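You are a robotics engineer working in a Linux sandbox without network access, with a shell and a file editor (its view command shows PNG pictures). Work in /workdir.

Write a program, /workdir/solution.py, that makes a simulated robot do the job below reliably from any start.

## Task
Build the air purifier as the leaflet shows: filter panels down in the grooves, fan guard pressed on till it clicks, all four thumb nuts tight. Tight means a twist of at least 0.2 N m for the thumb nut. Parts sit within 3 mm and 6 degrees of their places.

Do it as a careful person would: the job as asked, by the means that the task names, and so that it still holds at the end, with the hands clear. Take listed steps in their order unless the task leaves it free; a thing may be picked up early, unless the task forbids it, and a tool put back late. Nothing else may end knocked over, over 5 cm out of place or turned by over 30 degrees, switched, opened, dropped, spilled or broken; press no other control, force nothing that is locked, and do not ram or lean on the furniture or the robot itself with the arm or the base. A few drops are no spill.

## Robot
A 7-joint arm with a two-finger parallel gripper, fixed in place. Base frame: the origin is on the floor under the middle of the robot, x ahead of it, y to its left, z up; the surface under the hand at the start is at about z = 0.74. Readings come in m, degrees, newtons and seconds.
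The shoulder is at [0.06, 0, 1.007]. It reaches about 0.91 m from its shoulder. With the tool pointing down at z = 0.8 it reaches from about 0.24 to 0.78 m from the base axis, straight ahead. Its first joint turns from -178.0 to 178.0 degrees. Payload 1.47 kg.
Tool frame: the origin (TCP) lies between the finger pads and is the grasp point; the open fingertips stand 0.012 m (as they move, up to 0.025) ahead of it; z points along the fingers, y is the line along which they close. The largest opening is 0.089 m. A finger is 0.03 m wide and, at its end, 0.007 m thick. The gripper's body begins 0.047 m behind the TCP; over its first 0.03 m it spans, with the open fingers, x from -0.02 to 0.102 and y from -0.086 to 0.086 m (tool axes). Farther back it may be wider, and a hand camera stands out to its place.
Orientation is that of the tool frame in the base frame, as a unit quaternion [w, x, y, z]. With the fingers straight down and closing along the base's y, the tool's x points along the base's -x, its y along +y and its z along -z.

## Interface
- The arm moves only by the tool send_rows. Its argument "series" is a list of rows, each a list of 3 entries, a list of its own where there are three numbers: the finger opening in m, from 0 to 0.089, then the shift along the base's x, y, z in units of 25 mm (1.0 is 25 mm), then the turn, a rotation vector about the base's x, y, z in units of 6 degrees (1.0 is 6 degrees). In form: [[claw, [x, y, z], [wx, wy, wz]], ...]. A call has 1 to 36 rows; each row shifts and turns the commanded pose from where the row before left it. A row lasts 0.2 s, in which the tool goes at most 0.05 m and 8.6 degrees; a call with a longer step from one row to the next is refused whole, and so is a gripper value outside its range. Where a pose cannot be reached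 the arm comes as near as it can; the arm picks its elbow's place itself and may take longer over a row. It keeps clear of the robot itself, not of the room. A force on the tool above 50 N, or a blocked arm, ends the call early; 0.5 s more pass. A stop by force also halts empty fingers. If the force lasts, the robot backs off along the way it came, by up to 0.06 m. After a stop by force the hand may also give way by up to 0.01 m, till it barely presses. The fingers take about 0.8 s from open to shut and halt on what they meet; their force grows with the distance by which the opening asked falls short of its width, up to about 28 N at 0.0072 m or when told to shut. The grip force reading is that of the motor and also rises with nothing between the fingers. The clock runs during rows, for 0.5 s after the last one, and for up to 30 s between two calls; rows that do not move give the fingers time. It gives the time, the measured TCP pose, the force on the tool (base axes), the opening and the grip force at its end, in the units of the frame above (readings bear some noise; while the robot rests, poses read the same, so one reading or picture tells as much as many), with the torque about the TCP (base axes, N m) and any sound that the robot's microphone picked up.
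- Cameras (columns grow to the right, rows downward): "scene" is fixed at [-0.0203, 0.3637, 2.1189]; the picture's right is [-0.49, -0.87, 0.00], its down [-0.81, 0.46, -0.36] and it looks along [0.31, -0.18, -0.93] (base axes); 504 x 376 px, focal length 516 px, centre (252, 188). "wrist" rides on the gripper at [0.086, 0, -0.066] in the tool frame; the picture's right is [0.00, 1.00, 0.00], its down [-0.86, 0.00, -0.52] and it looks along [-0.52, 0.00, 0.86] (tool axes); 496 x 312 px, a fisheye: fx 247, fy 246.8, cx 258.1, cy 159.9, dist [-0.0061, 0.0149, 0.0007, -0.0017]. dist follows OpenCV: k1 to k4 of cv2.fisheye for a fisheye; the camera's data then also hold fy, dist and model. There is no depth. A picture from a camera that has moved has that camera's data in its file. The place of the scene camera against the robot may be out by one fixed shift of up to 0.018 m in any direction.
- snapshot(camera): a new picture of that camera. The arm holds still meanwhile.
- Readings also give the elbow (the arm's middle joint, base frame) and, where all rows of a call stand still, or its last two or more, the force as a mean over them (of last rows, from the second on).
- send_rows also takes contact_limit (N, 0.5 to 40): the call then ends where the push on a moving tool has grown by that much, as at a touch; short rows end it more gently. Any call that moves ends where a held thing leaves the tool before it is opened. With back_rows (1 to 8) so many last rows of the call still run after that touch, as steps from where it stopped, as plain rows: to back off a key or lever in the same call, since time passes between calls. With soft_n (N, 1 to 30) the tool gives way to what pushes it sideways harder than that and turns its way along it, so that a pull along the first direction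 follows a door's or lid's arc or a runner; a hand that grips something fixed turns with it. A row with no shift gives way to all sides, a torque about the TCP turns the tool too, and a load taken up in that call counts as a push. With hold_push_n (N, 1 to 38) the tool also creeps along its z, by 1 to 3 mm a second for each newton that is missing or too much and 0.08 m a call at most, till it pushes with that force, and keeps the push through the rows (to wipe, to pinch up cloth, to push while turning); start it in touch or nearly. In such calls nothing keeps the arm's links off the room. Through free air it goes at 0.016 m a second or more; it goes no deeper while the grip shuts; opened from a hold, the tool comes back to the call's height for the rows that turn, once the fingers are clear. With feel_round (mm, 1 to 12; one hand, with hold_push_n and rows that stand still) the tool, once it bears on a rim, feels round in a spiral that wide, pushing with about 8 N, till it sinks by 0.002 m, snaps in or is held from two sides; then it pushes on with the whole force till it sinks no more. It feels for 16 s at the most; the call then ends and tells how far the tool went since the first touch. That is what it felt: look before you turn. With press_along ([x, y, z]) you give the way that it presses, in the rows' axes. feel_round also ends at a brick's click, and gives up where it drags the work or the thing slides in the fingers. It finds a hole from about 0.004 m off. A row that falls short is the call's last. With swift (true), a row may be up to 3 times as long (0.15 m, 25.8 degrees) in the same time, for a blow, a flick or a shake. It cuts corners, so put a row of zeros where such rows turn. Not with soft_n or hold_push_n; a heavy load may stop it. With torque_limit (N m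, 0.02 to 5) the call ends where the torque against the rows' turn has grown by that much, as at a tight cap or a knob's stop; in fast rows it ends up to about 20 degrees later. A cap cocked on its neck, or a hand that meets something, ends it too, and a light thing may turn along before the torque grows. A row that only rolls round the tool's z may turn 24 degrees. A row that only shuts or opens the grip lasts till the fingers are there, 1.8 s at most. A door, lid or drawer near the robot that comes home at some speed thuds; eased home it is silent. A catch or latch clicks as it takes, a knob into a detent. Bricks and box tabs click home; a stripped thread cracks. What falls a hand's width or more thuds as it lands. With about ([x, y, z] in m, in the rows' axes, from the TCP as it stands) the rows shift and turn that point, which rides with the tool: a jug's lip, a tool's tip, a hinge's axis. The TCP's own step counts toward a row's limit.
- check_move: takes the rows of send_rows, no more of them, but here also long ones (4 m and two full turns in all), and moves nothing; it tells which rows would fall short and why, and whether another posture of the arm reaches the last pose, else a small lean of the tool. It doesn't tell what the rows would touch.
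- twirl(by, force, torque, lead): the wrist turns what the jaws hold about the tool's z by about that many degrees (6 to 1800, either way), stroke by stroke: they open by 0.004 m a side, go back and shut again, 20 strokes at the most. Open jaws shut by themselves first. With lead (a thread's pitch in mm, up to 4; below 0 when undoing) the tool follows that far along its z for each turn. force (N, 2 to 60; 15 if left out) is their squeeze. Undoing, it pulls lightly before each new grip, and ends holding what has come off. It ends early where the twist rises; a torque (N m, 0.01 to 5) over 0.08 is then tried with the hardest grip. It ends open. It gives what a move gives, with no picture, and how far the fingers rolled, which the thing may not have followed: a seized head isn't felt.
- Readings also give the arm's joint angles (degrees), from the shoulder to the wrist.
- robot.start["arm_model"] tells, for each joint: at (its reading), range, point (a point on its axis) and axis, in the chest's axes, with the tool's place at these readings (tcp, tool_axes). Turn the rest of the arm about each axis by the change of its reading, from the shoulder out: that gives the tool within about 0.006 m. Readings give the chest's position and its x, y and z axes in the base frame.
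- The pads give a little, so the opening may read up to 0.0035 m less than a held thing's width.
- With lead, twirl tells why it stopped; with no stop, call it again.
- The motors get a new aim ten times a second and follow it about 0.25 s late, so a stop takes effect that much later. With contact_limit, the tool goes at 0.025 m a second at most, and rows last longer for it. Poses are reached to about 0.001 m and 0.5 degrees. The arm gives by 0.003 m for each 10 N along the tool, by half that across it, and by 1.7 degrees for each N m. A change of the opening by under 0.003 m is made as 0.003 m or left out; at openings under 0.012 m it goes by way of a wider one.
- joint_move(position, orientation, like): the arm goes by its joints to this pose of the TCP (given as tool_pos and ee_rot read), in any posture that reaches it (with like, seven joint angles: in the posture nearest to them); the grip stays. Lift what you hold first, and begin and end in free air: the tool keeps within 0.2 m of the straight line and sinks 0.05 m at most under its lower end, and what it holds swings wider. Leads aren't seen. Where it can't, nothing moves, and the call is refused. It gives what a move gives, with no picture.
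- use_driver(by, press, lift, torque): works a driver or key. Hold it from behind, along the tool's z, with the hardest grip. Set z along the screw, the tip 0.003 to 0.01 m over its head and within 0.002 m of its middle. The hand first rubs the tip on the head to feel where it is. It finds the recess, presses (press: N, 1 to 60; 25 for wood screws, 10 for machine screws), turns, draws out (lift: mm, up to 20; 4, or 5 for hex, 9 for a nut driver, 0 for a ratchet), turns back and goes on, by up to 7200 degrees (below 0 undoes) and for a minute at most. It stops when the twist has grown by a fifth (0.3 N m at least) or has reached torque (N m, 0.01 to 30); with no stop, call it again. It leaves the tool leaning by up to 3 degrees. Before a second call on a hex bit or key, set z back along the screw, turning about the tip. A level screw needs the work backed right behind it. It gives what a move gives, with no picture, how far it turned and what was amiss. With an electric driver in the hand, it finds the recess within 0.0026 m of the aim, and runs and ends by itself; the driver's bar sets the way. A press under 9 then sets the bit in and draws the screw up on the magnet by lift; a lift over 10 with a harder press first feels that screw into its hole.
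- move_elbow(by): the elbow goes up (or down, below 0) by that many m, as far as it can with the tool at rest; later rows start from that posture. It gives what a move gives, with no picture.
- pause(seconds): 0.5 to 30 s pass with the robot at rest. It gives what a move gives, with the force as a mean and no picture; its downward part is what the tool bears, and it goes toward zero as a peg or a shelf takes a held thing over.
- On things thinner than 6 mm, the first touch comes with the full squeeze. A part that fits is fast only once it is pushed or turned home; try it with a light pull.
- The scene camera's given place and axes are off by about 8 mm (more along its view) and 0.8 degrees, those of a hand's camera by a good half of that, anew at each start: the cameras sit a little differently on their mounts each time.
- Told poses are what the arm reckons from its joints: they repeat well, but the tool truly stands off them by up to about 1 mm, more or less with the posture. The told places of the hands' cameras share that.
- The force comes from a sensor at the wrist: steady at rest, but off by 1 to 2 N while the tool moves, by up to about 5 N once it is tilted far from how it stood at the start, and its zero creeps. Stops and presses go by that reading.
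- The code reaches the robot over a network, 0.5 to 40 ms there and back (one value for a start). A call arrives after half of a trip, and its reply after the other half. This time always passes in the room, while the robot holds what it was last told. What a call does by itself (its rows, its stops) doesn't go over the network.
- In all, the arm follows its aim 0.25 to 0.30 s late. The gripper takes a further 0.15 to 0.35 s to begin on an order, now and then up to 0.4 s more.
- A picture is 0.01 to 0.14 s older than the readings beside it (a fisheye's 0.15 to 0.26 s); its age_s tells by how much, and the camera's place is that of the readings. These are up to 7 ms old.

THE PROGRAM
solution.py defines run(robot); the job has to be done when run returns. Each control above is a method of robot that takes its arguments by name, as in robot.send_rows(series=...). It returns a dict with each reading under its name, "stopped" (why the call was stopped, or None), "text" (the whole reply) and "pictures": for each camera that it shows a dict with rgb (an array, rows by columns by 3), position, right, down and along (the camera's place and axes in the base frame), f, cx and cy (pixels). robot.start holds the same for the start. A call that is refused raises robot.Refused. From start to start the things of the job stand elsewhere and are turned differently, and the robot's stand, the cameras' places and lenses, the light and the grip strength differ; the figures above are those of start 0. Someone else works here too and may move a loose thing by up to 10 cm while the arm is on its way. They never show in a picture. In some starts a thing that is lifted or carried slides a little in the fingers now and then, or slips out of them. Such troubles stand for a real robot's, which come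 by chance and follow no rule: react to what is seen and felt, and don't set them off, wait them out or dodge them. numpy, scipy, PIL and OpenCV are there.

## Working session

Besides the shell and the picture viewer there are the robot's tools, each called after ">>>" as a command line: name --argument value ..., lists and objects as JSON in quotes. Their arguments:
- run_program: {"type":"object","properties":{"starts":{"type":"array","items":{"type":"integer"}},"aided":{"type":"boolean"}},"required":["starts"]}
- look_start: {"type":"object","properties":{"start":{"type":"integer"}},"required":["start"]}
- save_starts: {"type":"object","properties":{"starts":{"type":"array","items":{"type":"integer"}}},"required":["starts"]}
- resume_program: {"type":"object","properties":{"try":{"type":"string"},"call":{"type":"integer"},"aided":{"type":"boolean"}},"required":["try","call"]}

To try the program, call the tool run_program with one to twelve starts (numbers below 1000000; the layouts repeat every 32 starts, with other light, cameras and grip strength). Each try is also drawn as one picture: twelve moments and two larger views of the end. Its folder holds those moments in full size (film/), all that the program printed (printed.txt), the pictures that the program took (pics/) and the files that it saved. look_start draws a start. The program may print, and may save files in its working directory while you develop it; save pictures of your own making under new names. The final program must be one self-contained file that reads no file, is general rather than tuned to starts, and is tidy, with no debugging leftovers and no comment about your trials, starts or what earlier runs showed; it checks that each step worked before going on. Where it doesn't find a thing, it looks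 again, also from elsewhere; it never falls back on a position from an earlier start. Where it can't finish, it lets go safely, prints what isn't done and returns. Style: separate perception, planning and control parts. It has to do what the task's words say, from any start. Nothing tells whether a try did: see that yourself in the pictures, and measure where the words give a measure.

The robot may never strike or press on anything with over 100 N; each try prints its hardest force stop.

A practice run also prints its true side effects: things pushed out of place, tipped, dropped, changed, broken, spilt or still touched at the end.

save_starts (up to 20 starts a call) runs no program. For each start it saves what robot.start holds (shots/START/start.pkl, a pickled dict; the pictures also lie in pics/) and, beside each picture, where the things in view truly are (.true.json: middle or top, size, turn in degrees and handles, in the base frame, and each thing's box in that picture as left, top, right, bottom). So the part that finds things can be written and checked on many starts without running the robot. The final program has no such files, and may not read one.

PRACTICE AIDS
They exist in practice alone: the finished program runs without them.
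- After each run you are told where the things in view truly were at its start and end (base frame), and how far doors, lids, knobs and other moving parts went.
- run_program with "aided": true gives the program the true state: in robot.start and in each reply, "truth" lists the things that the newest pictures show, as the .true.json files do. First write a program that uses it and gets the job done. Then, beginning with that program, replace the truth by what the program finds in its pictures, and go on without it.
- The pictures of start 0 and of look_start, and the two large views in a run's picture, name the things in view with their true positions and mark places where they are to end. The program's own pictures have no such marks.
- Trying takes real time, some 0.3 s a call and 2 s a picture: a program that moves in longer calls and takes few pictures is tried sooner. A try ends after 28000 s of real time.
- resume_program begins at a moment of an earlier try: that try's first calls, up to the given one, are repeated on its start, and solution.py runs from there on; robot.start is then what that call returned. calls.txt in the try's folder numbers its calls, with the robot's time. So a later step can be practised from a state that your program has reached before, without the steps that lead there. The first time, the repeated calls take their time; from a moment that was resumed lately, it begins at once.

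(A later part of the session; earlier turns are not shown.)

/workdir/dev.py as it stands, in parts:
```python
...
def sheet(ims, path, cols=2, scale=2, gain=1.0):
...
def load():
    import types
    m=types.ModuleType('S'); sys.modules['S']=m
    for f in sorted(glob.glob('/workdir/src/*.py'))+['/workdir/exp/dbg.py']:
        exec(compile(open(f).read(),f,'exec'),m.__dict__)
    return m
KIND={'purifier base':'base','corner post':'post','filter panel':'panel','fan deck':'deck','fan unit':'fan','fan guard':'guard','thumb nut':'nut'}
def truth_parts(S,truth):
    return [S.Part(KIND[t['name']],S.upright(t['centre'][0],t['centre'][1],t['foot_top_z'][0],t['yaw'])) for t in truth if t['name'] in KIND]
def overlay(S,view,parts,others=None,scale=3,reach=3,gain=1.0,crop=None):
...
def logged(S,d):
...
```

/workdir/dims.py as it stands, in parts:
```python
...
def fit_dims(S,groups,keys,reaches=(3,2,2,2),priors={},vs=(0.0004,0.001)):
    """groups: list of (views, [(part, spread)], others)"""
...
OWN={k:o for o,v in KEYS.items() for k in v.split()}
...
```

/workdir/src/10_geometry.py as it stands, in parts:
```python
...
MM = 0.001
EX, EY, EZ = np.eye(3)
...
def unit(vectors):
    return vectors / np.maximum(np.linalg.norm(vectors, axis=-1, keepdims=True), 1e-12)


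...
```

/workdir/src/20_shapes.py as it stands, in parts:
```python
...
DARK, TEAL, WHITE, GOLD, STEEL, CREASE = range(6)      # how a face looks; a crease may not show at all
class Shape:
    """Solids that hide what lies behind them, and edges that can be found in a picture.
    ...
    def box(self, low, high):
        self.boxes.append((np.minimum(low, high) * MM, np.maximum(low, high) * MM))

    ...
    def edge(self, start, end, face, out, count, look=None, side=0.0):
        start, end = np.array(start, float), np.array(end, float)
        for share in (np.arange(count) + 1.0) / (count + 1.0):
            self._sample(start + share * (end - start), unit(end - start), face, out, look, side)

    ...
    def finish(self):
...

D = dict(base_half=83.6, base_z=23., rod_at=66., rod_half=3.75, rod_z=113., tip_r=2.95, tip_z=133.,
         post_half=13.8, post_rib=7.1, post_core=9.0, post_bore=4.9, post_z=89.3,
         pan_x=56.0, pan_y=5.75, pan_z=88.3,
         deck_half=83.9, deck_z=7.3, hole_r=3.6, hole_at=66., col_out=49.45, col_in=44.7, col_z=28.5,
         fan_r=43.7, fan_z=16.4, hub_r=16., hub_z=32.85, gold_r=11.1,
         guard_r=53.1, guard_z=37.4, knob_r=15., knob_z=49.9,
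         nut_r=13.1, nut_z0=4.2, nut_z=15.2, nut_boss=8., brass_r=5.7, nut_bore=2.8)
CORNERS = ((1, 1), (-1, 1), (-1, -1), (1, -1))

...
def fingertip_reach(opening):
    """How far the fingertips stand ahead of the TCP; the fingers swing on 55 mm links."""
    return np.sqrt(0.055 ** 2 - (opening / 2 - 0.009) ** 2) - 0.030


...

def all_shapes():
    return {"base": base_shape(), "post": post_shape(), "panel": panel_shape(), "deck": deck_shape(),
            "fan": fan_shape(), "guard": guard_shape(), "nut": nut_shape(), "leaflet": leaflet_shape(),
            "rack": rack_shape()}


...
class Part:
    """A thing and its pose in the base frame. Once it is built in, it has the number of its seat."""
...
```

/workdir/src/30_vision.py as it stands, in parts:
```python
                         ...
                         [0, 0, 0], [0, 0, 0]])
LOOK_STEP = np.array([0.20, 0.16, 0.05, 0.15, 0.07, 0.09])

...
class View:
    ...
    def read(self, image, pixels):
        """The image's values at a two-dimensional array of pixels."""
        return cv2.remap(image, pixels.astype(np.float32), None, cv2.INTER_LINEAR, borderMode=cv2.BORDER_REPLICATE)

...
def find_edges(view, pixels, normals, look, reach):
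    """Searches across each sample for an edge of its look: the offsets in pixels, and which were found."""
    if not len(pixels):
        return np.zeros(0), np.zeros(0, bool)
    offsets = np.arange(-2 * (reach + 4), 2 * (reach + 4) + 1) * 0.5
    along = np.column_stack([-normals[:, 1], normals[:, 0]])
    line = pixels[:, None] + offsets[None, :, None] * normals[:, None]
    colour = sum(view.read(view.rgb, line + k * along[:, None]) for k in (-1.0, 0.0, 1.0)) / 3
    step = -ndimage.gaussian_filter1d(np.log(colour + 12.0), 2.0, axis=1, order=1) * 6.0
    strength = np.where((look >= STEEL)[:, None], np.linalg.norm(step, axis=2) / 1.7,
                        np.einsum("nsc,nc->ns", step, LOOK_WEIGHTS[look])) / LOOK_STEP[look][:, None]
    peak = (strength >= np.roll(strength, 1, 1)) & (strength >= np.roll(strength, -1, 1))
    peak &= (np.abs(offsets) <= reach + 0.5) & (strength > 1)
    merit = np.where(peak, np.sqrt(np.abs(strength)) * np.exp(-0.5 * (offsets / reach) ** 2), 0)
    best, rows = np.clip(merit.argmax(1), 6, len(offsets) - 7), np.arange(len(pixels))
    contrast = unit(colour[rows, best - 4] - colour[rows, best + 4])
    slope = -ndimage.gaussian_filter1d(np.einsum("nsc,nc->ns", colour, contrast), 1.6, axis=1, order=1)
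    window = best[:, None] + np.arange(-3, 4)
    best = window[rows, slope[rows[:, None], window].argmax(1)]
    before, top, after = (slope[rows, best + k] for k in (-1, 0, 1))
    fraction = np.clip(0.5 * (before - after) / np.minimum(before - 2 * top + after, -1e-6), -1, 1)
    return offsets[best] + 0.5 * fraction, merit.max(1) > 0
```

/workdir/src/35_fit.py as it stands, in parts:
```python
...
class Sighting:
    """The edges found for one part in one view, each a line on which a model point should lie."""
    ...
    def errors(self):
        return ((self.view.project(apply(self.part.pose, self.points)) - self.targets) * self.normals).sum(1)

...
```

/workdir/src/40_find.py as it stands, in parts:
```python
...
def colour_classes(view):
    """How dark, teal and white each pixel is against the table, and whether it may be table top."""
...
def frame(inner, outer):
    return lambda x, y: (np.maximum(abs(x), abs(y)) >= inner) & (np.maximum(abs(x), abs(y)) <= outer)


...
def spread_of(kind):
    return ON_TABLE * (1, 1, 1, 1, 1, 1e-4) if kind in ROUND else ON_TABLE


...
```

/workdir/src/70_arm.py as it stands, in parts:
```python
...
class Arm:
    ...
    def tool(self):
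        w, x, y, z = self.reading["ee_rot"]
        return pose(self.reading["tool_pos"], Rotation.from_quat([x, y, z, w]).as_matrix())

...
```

```bash
cd /workdir && echo == 1; sed -n '102,104p;122,126p' runs/011_start1/out.txt | cut -c1-150|grep -v '^    '; sed -n '232,262p' runs/011_start1/out.txt | grep -v '^    ' | cut -c1-140; echo == 2; sed -n '95,97p;123,125p;271,273p' runs/011_start2/out.txt | cut -c1-150; echo == 3; grep -nE "lowered|assembly|MISHAP|^post" runs/011_start3/out.txt | cut -c1-140 | head -48
```

```text
== 1
 go #103 t172 z129.4 off[-0.0 -0.1 -0.4] F[-0.5 0.9 -0.6] w52.0  
  confirm post 0.55 42 [0.3 -0.6 0.8 0.0 0.0 0.3] vs truth 0.0 0.1 0.4 yaw -0.1 tilt 0.0/0
MISHAP the post is not where it was
 go #116 t200 z130.2 off[-0.0 -0.1 0.1] F[-0.7 0.6 -0.6] w52.0  
  confirm post 0.60 55 [-0.0 0.3 -0.2 0.0 0.0 -0.2] vs truth -0.2 0.4 -0.7 yaw 0.6 tilt 0.0/0
 down #119 t203 z84.3 off[-0.1 0.1 -0.6] F[-0.4 0.6 -0.5] w52.0  
  confirm post 0.52 69 [-1.0 -0.2 -0.6 0.0 0.0 -1.0] vs truth -1.1 0.1 -1.2 yaw -0.5 tilt 0.0/0
MISHAP the fingers did not get round the post
 go #240 t370 z226.5 off[-0.2 -0.1 -0.5] F[0.0 0.2 -0.9] w12.0  
  held 1 1.00 64 [0.2 0.1 -0.5 -0.1 -0.1 0.0] vs truth 0.8 0.0 0.1 yaw 0.3 tilt 0.0/0
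  assembly 0.72 410 0.14 [-0.0 -0.5 -1.0 0.0 0.0 -0.4] vs truth 0.6 -0.6 -1.6 yaw -0.0 tilt 0.0/0
  held 1 1.00 63 [0.0 -0.1 -0.0 -0.0 0.0 -0.0] vs truth 0.1 0.6 -0.5 yaw -0.2 tilt 0.1/0
  held 1 1.00 38 [-0.1 0.1 0.4 0.2 0.0 0.0] vs truth 0.7 -0.3 -0.3 yaw 0.2 tilt 0.2/0
 lowered 0 [0.0 0.0 0.0] height 1.68 #246 t378 z116.1 off[0.6 0.2 0.0] F[-0.5 0.6 0.2] w12.0 stopped in row 25: touch 
  assembly 0.72 539 0.09 [0.3 -0.2 1.0 0.0 -0.0 0.0] vs truth 0.8 -0.8 -0.6 yaw -0.0 tilt 0.0/0
  inspect 0.94 70 [-0.0 1.3 1.2 -0.0 -0.0 -0.1] vs truth 0.2 0.7 1.2 yaw -0.1 tilt 0.0/0
deck 0.00 [544.4 -135.0 740.0] lean [-0.0 -0.0 0.0]
 go #251 t388 z67.3 off[-0.2 -0.0 -0.1] F[0.0 0.3 -0.6] w20.0  
  confirm deck 0.86 180 [-0.4 0.1 0.5 -0.0 -0.0 0.0] vs truth 0.1 0.1 -0.2 yaw 0.0 tilt 0.0/0
 down #254 t390 z37.8 off[-0.1 -0.1 0.7] F[-0.4 0.2 -0.2] w20.0  
  confirm deck 0.92 158 [0.0 -0.0 -0.1 -0.0 -0.0 -0.0] vs truth 0.1 0.1 -0.4 yaw -0.0 tilt 0.0/0
 shut #256 t392 z37.9 off[-0.0 0.0 0.8] F[-0.3 0.1 -0.1] w7.2  
  hold 0.94 154 [0.2 -0.7 0.8 -0.1 -0.1 -0.3] vs truth -0.2 -0.1 -0.5 yaw -0.1 tilt 0.0/0
 go #258 t395 z193.5 off[-0.1 0.1 0.1] F[-0.5 0.6 -2.0] w7.2  
  held 1 0.90 153 [-0.1 -0.1 -0.2 -0.2 -0.0 0.1] vs truth -0.5 -0.4 -0.5 yaw -0.0 tilt 0.4/0
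  assembly 0.00 0 1414.23 [0.0 0.0 0.0 -0.0 -0.0 0.0] vs truth 0.8 -0.8 -0.6 yaw -0.0 tilt 0.0/0
 go #260 t397 z233.8 off[0.0 0.1 0.2] F[-0.3 -0.0 -2.1] w7.2  
  assembly 0.73 228 0.21 [-0.1 0.0 0.7 0.0 0.0 0.4] vs truth 0.7 -0.8 0.1 yaw 0.4 tilt 0.0/0
 go #262 t400 z194.6 off[0.0 0.4 0.2] F[-0.0 0.4 -2.3] w7.2  
  held 1 0.90 153 [0.0 0.0 -0.0 0.0 0.0 0.0] vs truth 0.4 0.1 -0.9 yaw 0.2 tilt 0.2/0
  held 1 0.88 152 [0.0 -0.1 0.3 -0.2 -0.0 -0.1] vs truth -0.4 -0.3 -0.8 yaw 0.5 tilt 0.5/0
 lowered 0 [0.0 0.0 0.0] height 18.19 #267 t403 z171.0 off[0.2 0.7 0.0] F[-0.8 0.4 -0.2] w7.2 stopped in row 4: touch 
  held 1 0.89 152 [0.0 0.0 -0.0 0.0 -0.0 0.0] vs truth 0.0 0.4 -0.6 yaw -0.4 tilt 0.4/0
 lowered 1 [0.9 0.0 0.0] height 18.48 #270 t405 z171.4 off[0.1 0.4 0.0] F[-1.3 0.5 -0.3] w7.2 stopped in row 3: touch 
  held 1 0.92 125 [0.0 -0.4 1.3 -1.2 0.1 -0.1] vs truth -0.4 0.1 -0.9 yaw 0.1 tilt 1.9/2
 lowered 2 [0.0 0.9 0.0] height 5.58 #273 t408 z157.0 off[-0.1 0.1 0.0] F[-0.3 0.2 0.7] w7.2 stopped in row 7: touch 
  held 1 0.93 131 [-0.5 0.7 -1.7 1.3 0.1 -0.0] vs truth -0.9 0.1 -1.3 yaw 0.2 tilt 1.1/2
 lowered 1 [0.9 0.9 0.0] height 4.99 #276 t410 z159.3 off[-0.7 -0.3 0.0] F[-1.6 0.4 -1.8] w7.2 stopped in row 3: touch 
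  held 1 0.92 135 [-0.0 -0.1 0.2 0.1 0.2 -0.0] vs truth 0.1 -0.2 -0.6 yaw 0.2 tilt 0.2/0
== 2
 go #60 t108 z128.8 off[-0.1 0.1 -0.1] F[-0.3 0.1 0.1] w44.3  
  confirm post 0.00 69 [0.0 0.0 0.0 -0.0 -0.0 0.0] vs truth -56.4 -980.5 -25.4 yaw -34.5 tilt 0.0/0
MISHAP the post is not where it was
 go #73 t138 z131.0 off[0.4 0.1 0.1] F[-0.2 0.2 -0.2] w44.0  
  confirm post 0.47 66 [-1.8 -2.1 -0.2 -0.0 -0.0 -18.8] vs truth 4.1 0.6 -0.6 yaw -18.2 tilt 0.0/0
MISHAP the post is not where it was
 go #241 t375 z67.4 off[0.2 -0.2 0.0] F[-0.1 0.0 0.1] w20.1  
  confirm deck 0.39 192 [-0.6 0.2 1.8 0.0 -0.0 0.3] vs truth 10.4 8.0 1.0 yaw -1.1 tilt 0.0/0
MISHAP the deck is not where it was
== 3
50:post 0.60 [327.7 346.1 740.0] lean [0.0 0.0 -0.0]
59:  assembly 0.97 173 0.21 [-0.6 0.2 -0.6 -0.0 0.0 -0.2] vs truth -1.6 -1.1 -1.1 yaw 0.4 tilt 0.0/0
62: lowered 0 [0.0 0.0 0.0] height 0.96 #53 t95 z112.9 off[0.7 -0.1 0.0] F[-0.2 0.0 0.2] w27.9 stopped in row 30: touch 
63:  assembly 0.83 246 0.13 [0.5 0.2 1.1 -0.0 0.0 0.2] vs truth -1.1 -0.9 -0.0 yaw 0.5 tilt 0.0/0
65:post 0.61 [535.2 397.5 740.0] lean [-0.0 -0.0 0.0]
74:  assembly 0.98 129 0.27 [0.2 0.1 -0.3 -0.0 0.0 -0.1] vs truth -0.9 -0.8 -0.4 yaw 0.4 tilt 0.0/0
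76:  assembly 0.94 268 0.19 [0.3 -0.1 -0.2 -0.0 0.0 -0.2] vs truth -0.8 -1.1 -0.3 yaw 0.3 tilt 0.0/0
80: lowered 0 [0.0 0.0 0.0] height 94.05 #74 t122 z219.7 off[1.0 0.1 0.0] F[-0.3 -0.7 0.6] w27.9 stopped in row 7: touch 
82: lowered 1 [0.9 0.0 0.0] height 93.72 #77 t124 z219.3 off[0.8 0.2 0.0] F[0.3 -0.5 0.9] w27.9 stopped in row 3: touch 
84: lowered 2 [0.0 0.9 0.0] height 96.40 #80 t126 z219.7 off[0.5 0.0 0.0] F[-0.2 -0.6 1.1] w27.9 stopped in row 3: touch 
86: lowered 3 [-0.9 0.0 0.0] height 97.20 #83 t128 z219.8 off[0.8 -0.5 0.0] F[-0.3 -0.7 0.5] w27.9 stopped in row 3: touch 
88: lowered 4 [-0.0 -0.9 0.0] height 97.04 #86 t131 z219.9 off[0.7 0.6 0.0] F[0.0 -0.4 0.9] w27.9 stopped in row 3: touch 
90: lowered 5 [1.7 0.0 0.0] height 96.23 #89 t133 z219.1 off[0.7 0.3 0.0] F[-0.2 -1.0 0.8] w27.9 stopped in row 3: touch 
92: lowered 6 [-1.2 1.2 0.0] height 103.18 #92 t135 z220.0 off[0.9 0.3 0.0] F[0.5 -0.5 1.1] w27.9 stopped in row 3: touch 
94: lowered 7 [-0.0 -1.7 0.0] height 102.44 #95 t138 z221.1 off[1.5 0.1 0.0] F[-0.2 -0.2 0.4] w27.9 stopped in row 3: touch 
96: lowered 8 [1.2 1.2 0.0] height 81.63 #98 t141 z200.0 off[0.3 0.2 0.0] F[0.6 0.6 0.7] w27.9 stopped in row 9: touch 
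98: lowered 1 [2.1 1.2 0.0] height 79.89 #101 t143 z200.1 off[0.7 0.4 0.0] F[-0.1 0.7 0.3] w27.9 stopped in row 3: touch 
100: lowered 2 [1.2 2.1 0.0] height 81.06 #104 t145 z200.4 off[0.5 0.2 0.0] F[0.8 1.4 0.0] w27.9 stopped in row 3: touch 
102: lowered 3 [0.3 1.2 0.0] height 81.23 #107 t148 z200.5 off[1.1 0.4 0.0] F[1.5 2.6 0.4] w27.9 stopped in row 3: touch 
104: lowered 4 [1.2 0.3 0.0] height 81.46 #110 t150 z200.6 off[1.1 1.0 0.0] F[1.9 2.4 0.1] w27.9 stopped in row 3: touch 
106: lowered 5 [2.9 1.2 0.0] height 82.10 #113 t152 z200.6 off[-0.0 0.2 0.0] F[2.7 0.9 -0.2] w27.9 stopped in row 3: touch 
108: lowered 6 [0.0 2.4 0.0] height 82.93 #116 t155 z200.7 off[0.8 -0.2 0.0] F[3.8 0.6 -1.1] w27.9 stopped in row 3: touch 
110: lowered 7 [1.2 -0.5 0.0] height 78.90 #119 t157 z200.6 off[0.3 0.6 0.0] F[2.2 2.5 0.4] w27.9 stopped in row 3: touch 
112: lowered 8 [2.4 2.4 0.0] height 78.91 #122 t159 z200.4 off[0.1 -0.4 0.0] F[2.3 0.2 0.1] w27.9 stopped in row 3: touch 
114: lowered 9 [-0.5 1.2 0.0] height 76.02 #125 t161 z200.3 off[1.1 0.1 0.0] F[4.1 0.3 -0.3] w27.9 stopped in row 3: touch 
116: lowered 1 [0.4 1.2 0.0] height 76.01 #128 t164 z200.4 off[0.1 -0.4 0.0] F[2.1 2.0 0.6] w27.9 stopped in row 3: touch 
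118: lowered 2 [-0.5 2.1 0.0] height 76.04 #131 t166 z200.0 off[0.4 -0.1 0.0] F[2.3 0.2 1.0] w27.9 stopped in row 3: touch 
120: lowered 3 [-1.4 1.2 0.0] height 76.10 #134 t168 z200.1 off[-0.1 0.2 0.0] F[3.2 0.5 0.0] w27.9 stopped in row 3: touch 
122: lowered 4 [-0.5 0.3 0.0] height 76.31 #137 t171 z200.3 off[-0.2 0.0 0.0] F[2.3 2.8 0.7] w27.9 stopped in row 3: touch 
124: lowered 5 [1.2 1.2 0.0] height 75.78 #140 t173 z199.6 off[-0.1 -0.3 0.0] F[-0.3 0.3 0.7] w27.9 stopped in row 3: touch 
126: lowered 6 [-1.7 2.4 0.0] height 76.07 #143 t175 z200.0 off[-0.0 -0.1 0.0] F[1.2 -0.4 0.3] w27.9 stopped in row 3: touch 
128: lowered 7 [-0.5 -0.5 0.0] height 76.13 #146 t177 z200.2 off[-0.1 0.6 0.0] F[1.1 1.6 0.3] w27.9 stopped in row 3: touch 
130: lowered 8 [0.7 2.4 0.0] height 94.00 #149 t180 z199.7 off[0.4 -0.8 0.0] F[-0.4 -0.5 0.3] w27.9 stopped in row 3: touch 
132: lowered 9 [-2.2 1.2 0.0] height 95.48 #152 t182 z200.2 off[1.1 -0.5 0.0] F[3.8 -1.1 -0.5] w27.9 stopped in row 3: touch 
134: lowered 10 [0.7 0.0 0.0] height 53.46 #155 t186 z158.4 off[0.8 -0.2 0.0] F[2.8 -0.1 0.3] w27.9 stopped in row 14: touch 
136: lowered 1 [1.6 0.0 0.0] height 52.98 #158 t189 z158.0 off[0.6 -0.3 0.0] F[0.9 -0.2 0.5] w27.9 stopped in row 3: touch 
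138: lowered 2 [0.7 0.9 0.0] height 53.82 #161 t191 z158.7 off[0.3 -0.2 0.0] F[3.2 -0.9 -0.1] w27.9 stopped in row 3: touch 
140: lowered 3 [-0.2 0.0 0.0] height 53.26 #164 t193 z158.2 off[0.6 -0.3 0.0] F[3.0 -1.2 -0.2] w27.9 stopped in row 3: touch 
142: lowered 4 [0.7 -0.9 0.0] height 52.85 #167 t196 z158.0 off[0.1 0.2 0.0] F[2.3 1.6 0.0] w27.9 stopped in row 3: touch 
144: lowered 5 [2.4 0.0 0.0] height 52.60 #170 t198 z157.8 off[-0.5 -0.2 0.0] F[-0.2 -0.2 1.1] w27.9 stopped in row 3: touch 
146: lowered 6 [-0.5 1.2 0.0] height 53.45 #173 t200 z158.4 off[0.6 0.0 0.0] F[2.1 -2.0 0.0] w27.9 stopped in row 3: touch 
148: lowered 7 [0.7 -1.7 0.0] height 53.00 #176 t202 z158.1 off[-0.1 0.8 0.0] F[2.1 2.7 -0.9] w27.9 stopped in row 3: touch 
150: lowered 8 [1.9 1.2 0.0] height 53.32 #179 t205 z158.4 off[-0.6 -0.4 0.0] F[-0.1 -0.2 0.1] w27.9 stopped in row 3: touch 
152: lowered 9 [-1.0 0.0 0.0] height 53.28 #182 t207 z158.1 off[0.3 0.4 0.0] F[2.6 0.4 -0.1] w27.9 stopped in row 3: touch 
154: lowered 10 [1.9 -1.2 0.0] height 52.63 #185 t209 z157.9 off[-0.5 0.3 0.0] F[0.4 -0.1 0.6] w27.9 stopped in row 3: touch 
156: lowered 11 [0.7 1.7 0.0] height 53.84 #188 t211 z158.7 off[-0.2 -0.2 0.0] F[0.2 -0.5 0.5] w27.9 stopped in row 3: touch 
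158: lowered 12 [-0.5 -1.2 0.0] height 53.14 #191 t214 z158.2 off[0.5 0.8 0.0] F[1.0 2.5 0.4] w27.9 stopped in row 3: touch 
160: lowered 13 [3.4 0.0 0.0] height 52.72 #194 t216 z157.8 off[-1.0 -0.1 0.0] F[-0.8 -0.1 0.8] w27.9 stopped in row 3: touch 
```

```bash
cd /workdir && cat > t1.py <<'E'
from dev import *
S=load(); L=logged(S,'011_start0'); ims=[]
for c in (58,61):
    v=L[c]; p=min([p for p in v.parts if p.kind=='post'],key=lambda p:np.linalg.norm(p.position-v.tool[:3,3]))
    ims.append(overlay(S,v,[p],v.parts,scale=3,gain=1.5,crop=(150,20,380,260)))
L=logged(S,'011_start4'); k=sorted(L); print(k)
v=L[k[2]]; ims.append(cv2.resize(v.rgb.astype(np.uint8),None,fx=1.39,fy=1.39)); ims.append(cv2.resize((S.colour_classes(v)[...,:3]*255).astype(np.uint8),None,fx=1.39,fy=1.39))
sheet(ims,'o.png',cols=2,scale=1)
E
python t1.py; head -17 runs/011_start4/out.txt | cut -c1-80
```

```text
[3, 5, 7, 9, 11, 13, 15, 17, 19, 21, 23, 25, 27, 29, 31, 33, 35, 37, 39]
 go #2 t4 z339.9 off[0.0 -0.1 -0.1] F[0.3 -0.3 0.2] w88.7  
 go #4 t6 z340.2 off[-0.1 -0.3 0.2] F[0.0 -0.7 0.3] w88.7  
 go #6 t8 z340.1 off[-0.2 0.3 0.0] F[-0.1 -0.7 0.4] w88.7  
 go #8 t10 z340.0 off[0.0 -0.0 -0.0] F[-0.3 -0.4 0.1] w88.7  
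 go #10 t12 z339.6 off[-0.1 0.2 -0.3] F[-0.4 -0.3 0.2] w88.7  
 go #12 t14 z340.1 off[0.3 0.2 0.1] F[0.0 -0.2 0.4] w88.7  
 go #14 t17 z339.7 off[-0.0 -0.1 -0.2] F[-0.1 -0.1 0.2] w88.7  
 go #16 t23 z340.0 off[-0.0 0.2 -0.0] F[0.0 -0.2 0.5] w88.7  
 go #18 t25 z339.7 off[0.3 0.1 -0.2] F[0.2 -0.3 0.5] w88.7  
 go #20 t27 z340.2 off[-0.3 0.2 0.1] F[0.7 -0.2 0.4] w88.7  
 go #22 t29 z340.5 off[-0.1 0.1 0.3] F[0.2 -0.1 0.2] w88.7  
 go #24 t31 z340.3 off[0.1 -0.3 0.2] F[0.0 -0.3 0.2] w88.7  
 go #26 t33 z340.2 off[-0.4 0.1 0.1] F[0.2 -0.0 0.4] w88.7  
 go #28 t35 z340.0 off[0.2 -0.1 -0.1] F[-0.1 -0.1 0.5] w88.7  
 go #30 t37 z339.6 off[0.1 -0.0 -0.3] F[-0.1 0.1 0.5] w88.7  
 go #32 t39 z340.6 off[0.0 -0.2 0.4] F[-0.1 0.1 0.1] w88.7  
    base 0.35 0.16 [-262.4 223.5 740.0]
```

View /workdir/o.png

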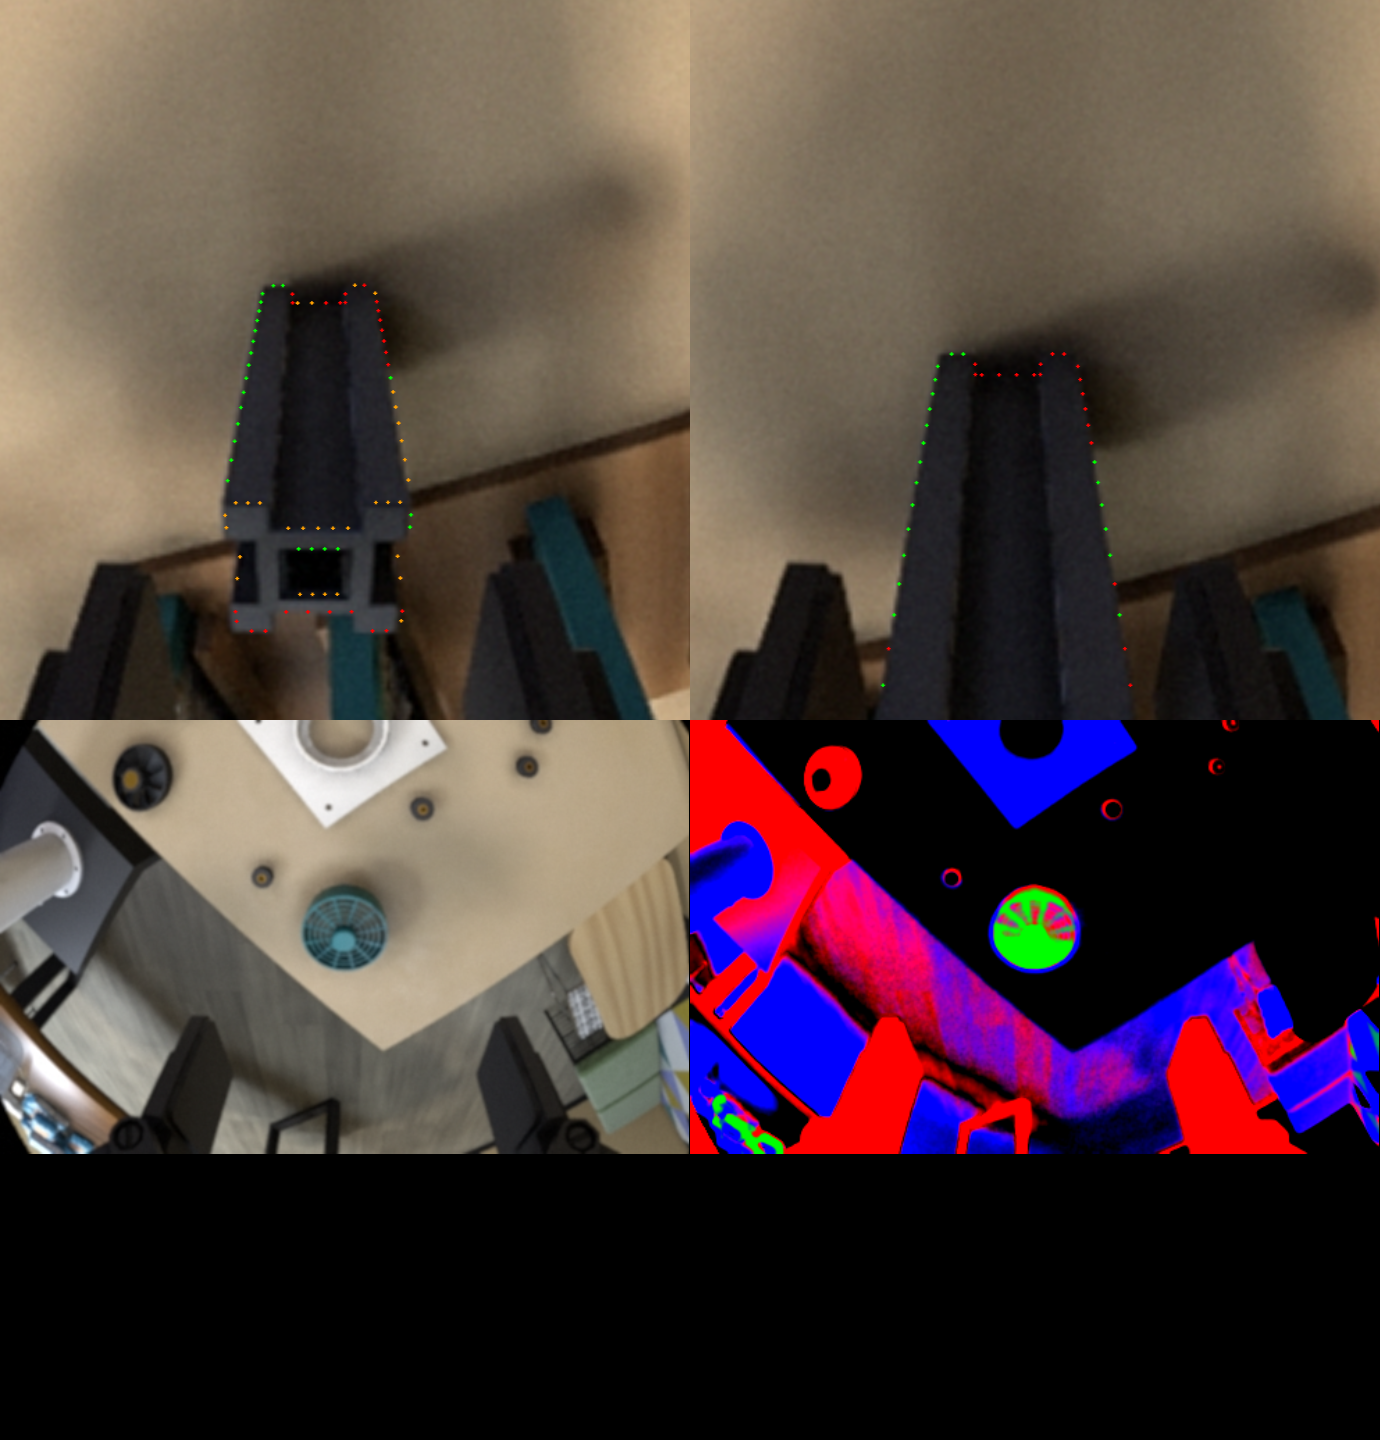

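```bash
cd /workdir && cat dims.py && python - <<'E'
from dev import *
S=load(); L=logged(S,'011_start5'); k=sorted(L)
for t in L[k[-1]].truth+L[k[12]].truth: print({a:b for a,b in t.items() if a not in('box','boxes')}) if t['name'] in('filter holder','leaflet') else print(t['name'],t['size'],t['foot_top_z'],end=' | ')
E
```

```text
from dev import *
import time
def fit_dims(S,groups,keys,reaches=(3,2,2,2),priors={},vs=(0.0004,0.001)):
    """groups: list of (views, [(part, spread)], others)"""
    D=S.D; col=0; C={}; stiff=[]
    def alloc(o,sp):
        nonlocal col
        if id(o) not in C: C[id(o)]=(col,o); col+=6; stiff.extend(sp)
    for V,PS,O in groups:
        for v in V: alloc(v.mount,S.MOUNT_SPREAD); alloc(v,[vs[0]]*3+[vs[1]]*3)
        for p,sp in PS: alloc(p,sp)
    nK=len(keys); N=col+nK; stiff=np.r_[stiff,[priors.get(k,3.) for k in keys]]**-2.; moved=np.zeros(N)
    for reach in reaches:
        base=S.all_shapes(); alt={}
        for k in keys:
            D[k]+=1e-3; alt[k]=S.all_shapes(); D[k]-=1e-3
        H=np.diag(stiff); g=stiff*moved; res={}
        for V,PS,O in groups:
            for p in O+[p for p,_ in PS]: p.shape=base[p.kind]
            for v in V:
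                for p,_ in PS:
                    if np.linalg.norm(p.position-v.camera[:3,3])>0.42: continue
                    s=S.Sighting(v,p,O,reach)
                    if len(s.points)<8: continue
                    e,J=s.linearised(p.position)
                    if (np.abs(e)<1.5).sum()<0.5*s.expected: continue
                    eye=S.apply(S.inverse(p.pose),v.camera[:3,3]); R0=p.shape.edges_from(eye); r0=R0[s.index,:3]
                    bk=np.zeros((len(e),nK))
                    for a,k in enumerate(keys):
                        if OWN[k]!=p.kind: continue
                        r1=alt[k][p.kind].edges_from(eye)
                        if len(r1)!=len(R0): continue
                        bk[:,a]=((((r1[s.index,:3]-r0)/1e-3)@p.pose[:3,:3].T)*J[:,:3]).sum(1)
                    J=np.hstack([J,J[:,6:],bk]); c=np.r_[[C[id(o)][0]+i for o in (p,v.mount,v) for i in range(6)],col:N]
                    W=J*S.robust_weights(e,max(reach,1.5))[:,None]
                    H[np.ix_(c,c)]+=W.T@J; g[c]+=W.T@e
                    res.setdefault(p.kind,[]).extend(e)
        ch=-np.linalg.solve(H,g); moved+=ch
        for c,o in C.values():
            m=ch[c:c+6]; T=S.pose(m[:3],S.turn(m[3:]))
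            if isinstance(o,S.Part): o.pose=S.pose(o.position+m[:3],T[:3,:3]@o.pose[:3,:3])
            elif isinstance(o,S.Mount): o.error=o.error@T
            else: o.told=o.told@T
        for a,k in enumerate(keys): D[k]+=ch[col+a]
    print(' '.join('%s=%.2f'%(k,D[k]) for k in keys))
    print({k:round(float(np.median(np.abs(v))),3) for k,v in res.items()})
    for c,o in C.values():
        if isinstance(o,S.Mount): print('mount',(o.error[:3,3]*1000).round(2),np.degrees(S.rotvec(o.error)).round(3))
    pv=np.array([moved[c:c+6] for c,o in C.values() if isinstance(o,S.View)]); print('view sd',(pv[:,:3].std(0)*1000).round(2),np.degrees(pv[:,3:].std(0)).round(3))
KEYS=dict(base='base_half base_z rod_half tip_r',post='post_half post_rib post_core post_bore post_z',panel='pan_x pan_y pan_z',deck='deck_half deck_z hole_r col_out col_in col_z',fan='fan_r fan_z hub_z gold_r',guard='guard_r guard_z knob_r knob_z',nut='nut_r nut_z0 nut_z brass_r nut_bore')
OWN={k:o for o,v in KEYS.items() for k in v.split()}
def run_groups(S,L,skip=()):
    """groups of empty-handed views; heights from the truth"""
    out=[]; cur=[]
    for e in L+[('end',None,None,None)]:
        if e[0] in ('calib','pre','open','after'): cur.append(e)
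        elif cur:
            P=cur[-1][2]
            for p in P:
                if p.fitted: p.pose[2,3]=0.74+dict(post=.025,panel=.025,deck=.115,fan=.125,guard=.126,nut=.123)[p.kind]
            out.append(([c[1] for c in cur],[(p,S.spread_of(p.kind)*[.03,.03,1,1,1,.1]) for p in P],P)); cur=[]
    return out
if __name__=='__main__':
    S=load(); t0=time.time(); G=[]
    L=logged(S,'007_start9'); M=logged(S,'008_start9')
    for e in M: e[1].mount=L[0][1].mount
    g=run_groups(S,L); G+=g[:1]+g[2:]+run_groups(S,M)
    A=pickle.load(open('runs/003_start9/log.pkl','rb')); V=[S.View(r['pictures']['wrist'],L[0][1].mount,0.089) for r in A[:33]]
    P=logged(S,'007_start9')[0][2]; G.append((V,[(p,S.spread_of(p.kind)) for p in P],P))
    for s in (1,3,13,15):
        H=pickle.load(open(f'runs/006_start{s}/log.pkl','rb')); m=S.Mount(H['mount']); V=[S.View(e['pic'],m,0.089) for e in H['log']]
        P=truth_parts(S,H['start']['truth']); S.Fit(P[:1],V[-4:],P,(20,14,8,5,3,2),mount=m); G.append((V,[(p,S.spread_of(p.kind)) for p in P],P))
    fit_dims(S,G,list(OWN),reaches=(4,3,3,2,2,2)); print(time.time()-t0)
purifier base [0.168, 0.168, 0.134] [0.74, 0.874] | corner post [0.028, 0.028, 0.09] [0.765, 0.855] | corner post [0.028, 0.028, 0.09] [0.765, 0.855] | corner post [0.028, 0.028, 0.09] [0.765, 0.855] | corner post [0.028, 0.028, 0.09] [0.765, 0.855] | filter panel [0.113, 0.012, 0.089] [0.765, 0.854] | filter panel [0.113, 0.012, 0.089] [0.765, 0.854] | filter panel [0.113, 0.012, 0.089] [0.765, 0.854] | filter panel [0.113, 0.012, 0.089] [0.765, 0.854] | fan deck [0.168, 0.168, 0.03] [0.855, 0.885] | fan unit [0.088, 0.088, 0.033] [0.865, 0.898] | fan guard [0.107, 0.107, 0.052] [0.865, 0.917] | thumb nut [0.027, 0.027, 0.016] [0.863, 0.879] | thumb nut [0.027, 0.027, 0.016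] [0.863, 0.879] | thumb nut [0.027, 0.027, 0.016] [0.863, 0.879] | thumb nut [0.027, 0.027, 0.016] [0.863, 0.879] | purifier base [0.168, 0.168, 0.134] [0.74, 0.874] | corner post [0.028, 0.028, 0.09] [0.74, 0.83] | corner post [0.028, 0.028, 0.09] [0.74, 0.83] | corner post [0.028, 0.028, 0.09] [0.74, 0.83] | corner post [0.028, 0.028, 0.09] [0.74, 0.83] | filter panel [0.113, 0.012, 0.089] [0.75, 0.839] | filter panel [0.113, 0.012, 0.089] [0.75, 0.839] | filter panel [0.113, 0.012, 0.089] [0.75, 0.839] | filter panel [0.113, 0.012, 0.089] [0.75, 0.839] | fan deck [0.168, 0.168, 0.03] [0.74, 0.77] | fan unit [0.088, 0.088, 0.033] [0.74, 0.773] | fan guard [0.107, 0.107, 0.052] [0.74, 0.792] | thumb nut [0.027, 0.027, 0.016] [0.74, 0.756] | thumb nut [0.027, 0.027, 0.016] [0.74, 0.756] | thumb nut [0.027, 0.027, 0.016] [0.74, 0.756] | thumb nut [0.027, 0.027, 0.016] [0.74, 0.756] | 
```

```bash
cd /workdir && cat > dims2.py <<'E'
from dims import *
def groups(S,d,every=1,maxcall=10**9):
    L=logged(S,d); inst={}; G=[]
    for c in sorted(L)[::every]:
        v=L[c]
        if len(v.carried)>1 or c>maxcall: continue
        P=[]
        for t in v.truth:
            if t['name'] in KIND and t['tilt']==0:
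                key=(t['name'],*np.round(t['centre'],3),t['yaw'])
                if key not in inst: inst[key]=truth_parts(S,[t])[0]
                P.append(inst[key])
        G.append(([v],[(p,S.spread_of(p.kind)*[.008,.008,1,1,1,.012]) for p in P],P))
    return G
if __name__=='__main__':
    S=load(); t0=time.time(); G=[]; M={}
    for d,mc in (('010_start9',360),('011_start0',70),('011_start1',260),('011_start2',600),('011_start3',70),('011_start5',600),('011_start6',400),('011_start7',66)):
        g=groups(S,d,1,mc); G+=g; M[d]=g[0][0][0].mount
    print(len(G))
    S.MOUNT_SPREAD=S.MOUNT_SPREAD*3
    fit_dims(S,G,list(OWN),reaches=(4,3,3,2,2,2)); print(time.time()-t0)
    pickle.dump({d:m.error for d,m in M.items()},open('mounts.pkl','wb'))
E
python dims2.py
```

```text
487
base_half=83.67 base_z=22.80 rod_half=3.78 tip_r=2.94 post_half=13.71 post_rib=6.89 post_core=9.00 post_bore=5.23 post_z=89.48 pan_x=55.90 pan_y=5.73 pan_z=88.18 deck_half=83.95 deck_z=7.50 hole_r=3.53 col_out=48.93 col_in=44.75 col_z=28.55 fan_r=43.64 fan_z=15.85 hub_z=32.98 gold_r=11.21 guard_r=53.08 guard_z=37.72 knob_r=15.13 knob_z=50.23 nut_r=13.05 nut_z0=4.14 nut_z=15.49 brass_r=5.64 nut_bore=2.99
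{'post': 0.249, 'panel': 0.183, 'base': 0.196, 'deck': 0.144, 'guard': 0.355, 'nut': 0.367, 'fan': 0.216}
mount [-0.77 -0.2   8.4 ] [-0.038 -0.093  0.099]
mount [ 0.37 -2.89 18.99] [0.079 0.411 0.135]
mount [-3.03  2.52 -8.61] [-0.353 -0.51  -0.096]
mount [4.76 0.25 6.56] [-0.194  0.451 -0.555]
mount [2.04 4.41 0.32] [-0.483 -0.417  0.071]
mount [2.32 2.27 0.32] [ 0.047  0.348 -0.089]
mount [ 2.36 -1.13  3.92] [ 0.01  -0.339 -0.054]
mount [ 2.57 -2.86 -3.22] [-0.024 -0.221  0.127]
view sd [0.23 0.26 0.34] [0.04  0.038 0.039]
87.19696164131165
```

```bash
cd /workdir && cp src/30_vision.py /tmp/v.bak && python - <<'E'
s=open('src/30_vision.py').read()
s=s.replace("""    contrast = unit(colour[rows, best - 4] - colour[rows, best + 4])""","""    colour = colour ** 2.2
    contrast = unit(colour[rows, best - 4] - colour[rows, best + 4])""")
open('src/30_vision.py','w').write(s)
E
python dims2.py | head -3; cp /tmp/v.bak src/30_vision.py
```

```text
487
base_half=83.40 base_z=23.40 rod_half=3.84 tip_r=3.03 post_half=13.86 post_rib=7.18 post_core=9.00 post_bore=5.74 post_z=90.16 pan_x=56.02 pan_y=5.79 pan_z=88.73 deck_half=83.78 deck_z=8.03 hole_r=3.85 col_out=48.72 col_in=44.96 col_z=29.20 fan_r=43.96 fan_z=16.98 hub_z=33.35 gold_r=10.90 guard_r=53.09 guard_z=38.39 knob_r=14.97 knob_z=50.63 nut_r=13.41 nut_z0=4.89 nut_z=16.01 brass_r=5.49 nut_bore=3.28
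{'post': 0.227, 'panel': 0.211, 'base': 0.207, 'deck': 0.132, 'guard': 0.313, 'nut': 0.396, 'fan': 0.126}
```

```bash
cd /workdir && cat > t1.py <<'E'
from dev import *
S=load(); ims=[]
for d,c in (('011_start5',None),('011_start0',None)):
    L=logged(S,d); k=[c for c in sorted(L) if abs(L[c].tool[2,3]-0.985)<0.002]; v=L[k[0]]
    ims.append(cv2.resize(np.clip(v.rgb[190:312,:]*2.0,0,255).astype(np.uint8),None,fx=2.5,fy=2.5,interpolation=cv2.INTER_CUBIC))
L=logged(S,'011_start5'); k=[c for c in sorted(L) if L[c].carried[1:] and L[c].carried[1].kind=='post']
row=[]
for c in (k[0],k[2],k[6],k[8]):
    v=L[c]; row.append(overlay(S,v,[v.carried[1]],v.parts,scale=2,gain=1.8,crop=(180,80,335,312)))
ims.append(np.hstack(row))
W=np.vstack([i[:,:1240] for i in ims]); Image.fromarray(W).save('o.png')
E
python t1.py
```

```text
(no output)
```

View /workdir/o.png

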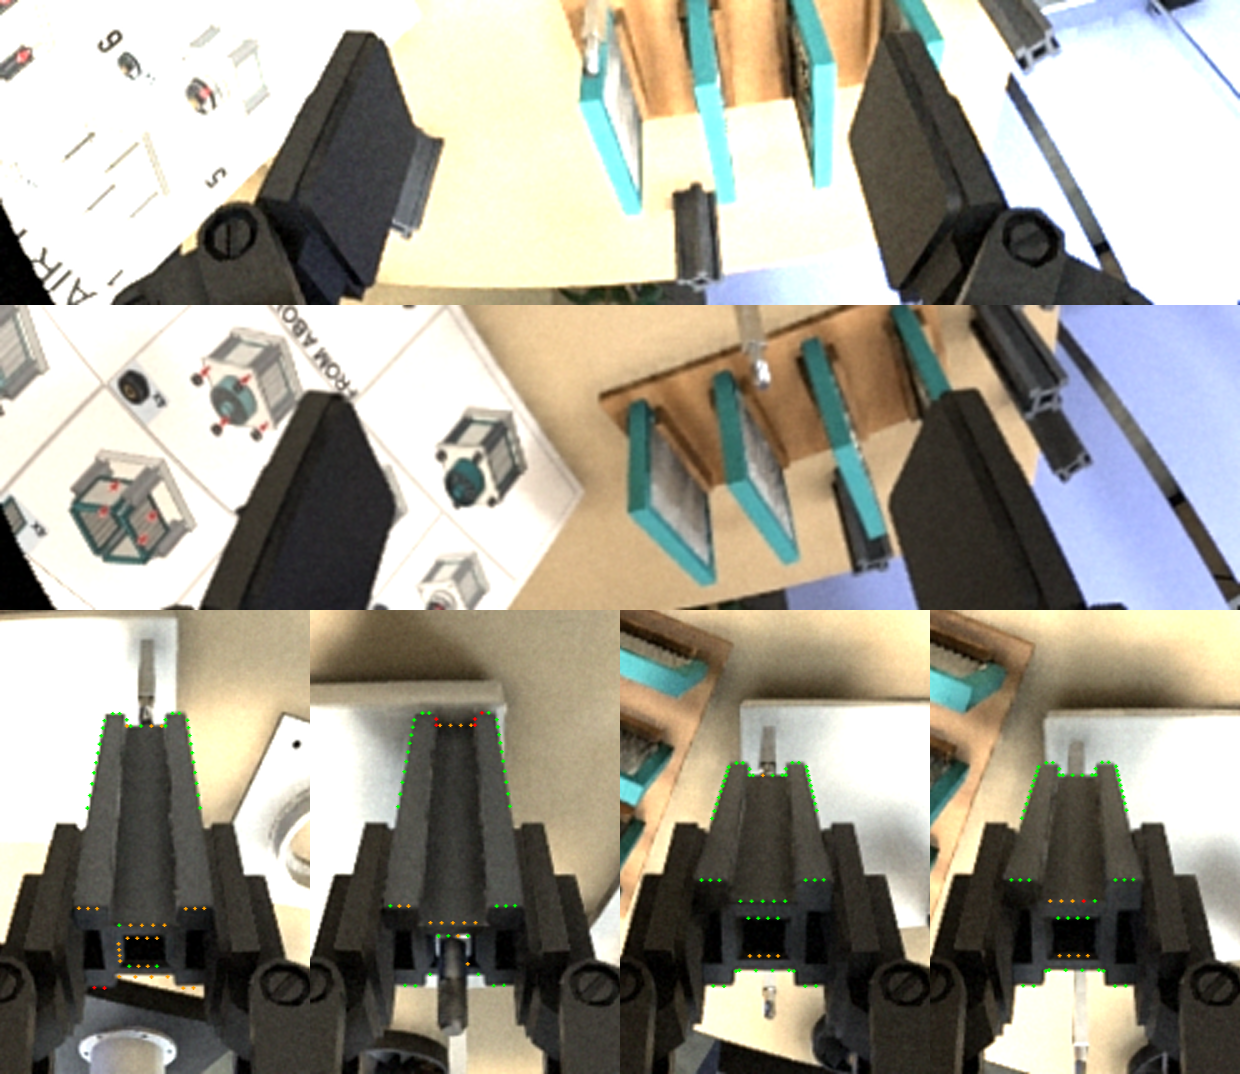

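```bash
cd /workdir && python - <<'E'
s=open('src/30_vision.py').read()
s=s.replace("""    contrast = unit(colour[rows, best - 4] - colour[rows, best + 4])""","""    colour = colour ** GAMMA
    contrast = unit(colour[rows, best - 4] - colour[rows, best + 4])""")
s=s.replace("""LOOK_STEP =""","""GAMMA = 2.2          # blur is even on both sides of an edge only in linear light
LOOK_STEP =""")
open('src/30_vision.py','w').write(s)
s=open('src/20_shapes.py').read()
a=s.index("D = dict("); b=s.index("CORNERS =")
s=s[:a]+'''D = dict(base_half=83.5, base_z=23.4, rod_at=66., rod_half=3.85, rod_z=113., tip_r=3.0, tip_z=133.5,
         post_half=13.9, post_rib=7.1, post_core=9.4, post_bore=5.5, post_z=90.1,
         pan_x=56.0, pan_y=5.8, pan_z=88.7,
         deck_half=83.8, deck_z=8.0, hole_r=3.85, hole_at=66., col_out=48.7, col_in=45.0, col_z=29.2,
         fan_r=44.0, fan_z=17.0, hub_r=16., hub_z=33.3, gold_r=10.9,
         guard_r=53.1, guard_z=38.4, knob_r=15., knob_z=50.6,
         nut_r=13.4, nut_z0=4.9, nut_z=16.0, nut_boss=8., brass_r=5.5, nut_bore=3.2,
         f_x=15., f_far=15., f_t=7., f_tip=0., f_in=0., f_tip2=0.)
'''+s[b:]
s=s.replace('''def all_shapes():''','''def fingers_shape(opening):
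    """The outline of the fingers' ends, in the tool's frame."""
    shape = Shape(DARK)
    half, tip = opening / 2 / MM + D['f_in'], fingertip_reach(opening) / MM + D['f_tip']
    for way in (EY, -EY):
        inner, outer, end = half * way, (half + D['f_t']) * way, tip * EZ
        near, far = D['f_x'] * EX, -D['f_far'] * EX
        shape.box(inner + far + end, outer + near + end - 30 * EZ)
        shape.edge(inner + near + end + 1.5 * way, outer + near + end - 1.5 * way, EX, EZ, 4)
        shape.edge(inner + 0.8 * near + end + D['f_tip2'] * EZ, inner + 0.8 * far + end + D['f_tip2'] * EZ, -way, EZ, 8)
        shape.edge(inner + far + end - 3 * EZ, inner + far + end - 25 * EZ, -way, -EX, 8)
        shape.edge(outer + near + end - 2 * EZ, outer + near + end - 14 * EZ, EX, way, 6)
    return shape.finish()


def all_shapes():''')
open('src/20_shapes.py','w').write(s)
E
python dims2.py | head -12
cat > t1.py <<'E'
from dev import *
S=load(); M=pickle.load(open('mounts.pkl','rb')); V={}
for d in M:
    L=logged(S,d); vs=[L[c] for c in sorted(L) if len(L[c].carried)==1 and c<60]
    vs[0].mount.error=M[d]; V[d]=vs
import pickle
W={d:{e['call']:e['width'] for e in pickle.load(open(f'runs/{d}/log.pkl','rb'))['log']} for d in M}
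for d in M:
    ws=[W[d][c] for c in sorted(W[d]) if c<60]; print(d,'%.1f'%(ws[0]*1000),end=' '); R=[[] for _ in range(52)]
    for v in V[d][:19]:
        if abs(v.tool[2,3]-1.0)>0.1 or v.tool[2,3]<0.95: continue
        h=S.Part('hand',v.tool,S.fingers_shape(ws[0])); v.carried=[]
        s=S.Sighting(v,h,[],4)
        for i,e in zip(s.index,s.errors()): R[i].append(e)
    m=np.array([np.median(r) if len(r)>2 else np.nan for r in R]).reshape(2,26)
    print(np.round([[np.nanmean(x[a:b]) for a,b in((0,4),(4,12),(12,20),(20,26))] for x in m],2).tolist())
E
python t1.py 2>&1 | grep -v Warn
```

```text
487
base_half=83.40 base_z=23.42 rod_half=3.84 tip_r=3.03 post_half=13.85 post_rib=7.18 post_core=8.82 post_bore=5.74 post_z=90.16 pan_x=56.02 pan_y=5.79 pan_z=88.75 deck_half=83.78 deck_z=8.05 hole_r=3.85 col_out=48.62 col_in=44.95 col_z=29.19 fan_r=43.96 fan_z=17.00 hub_z=33.36 gold_r=10.90 guard_r=53.09 guard_z=38.40 knob_r=14.97 knob_z=50.63 nut_r=13.32 nut_z0=4.70 nut_z=16.05 brass_r=5.49 nut_bore=3.29
{'post': 0.223, 'panel': 0.211, 'base': 0.207, 'deck': 0.131, 'guard': 0.306, 'nut': 0.385, 'fan': 0.126}
mount [-0.76 -0.07  7.85] [-0.058 -0.084  0.121]
mount [ 0.33 -2.69 18.64] [0.074 0.421 0.128]
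mount [-3.03  2.72 -8.98] [-0.37  -0.511 -0.077]
mount [4.82 0.47 6.18] [-0.202  0.44  -0.548]
mount [ 1.87  4.65 -0.17] [-0.49  -0.39   0.079]
mount [ 2.36  2.54 -0.12] [ 0.046  0.333 -0.092]
mount [ 2.38 -0.93  3.51] [-0.004 -0.351 -0.059]
mount [ 2.51 -2.63 -3.63] [-0.039 -0.209  0.121]
view sd [0.24 0.25 0.33] [0.042 0.038 0.037]
010_start9 88.7 [[2.25, 1.63, 0.36, -1.84], [1.7, 1.53, 0.69, -2.12]]
011_start0 88.9 [[-0.52, 3.71, 1.14, -2.34], [-1.57, 1.45, -1.34, 0.06]]
011_start1 88.8 [[1.49, 1.66, 0.88, -2.13], [1.54, 0.57, -0.16, -1.12]]
011_start2 88.7 [[0.75, 0.84, 0.72, -1.85], [1.05, 0.14, -0.14, -1.17]]
011_start3 88.7 [[2.86, 3.3, 1.9, -3.1], [2.89, 0.81, -1.17, -0.22]]
011_start5 88.7 [[2.26, 1.52, 0.35, -1.59], [2.43, 1.71, 0.39, -1.65]]
011_start6 88.9 [[2.68, 1.84, 0.68, -1.71], [2.72, 1.07, -0.58, -0.6]]
011_start7 88.9 [[2.24, 1.39, 0.19, -1.47], [2.12, 1.5, 0.46, -1.79]]
```

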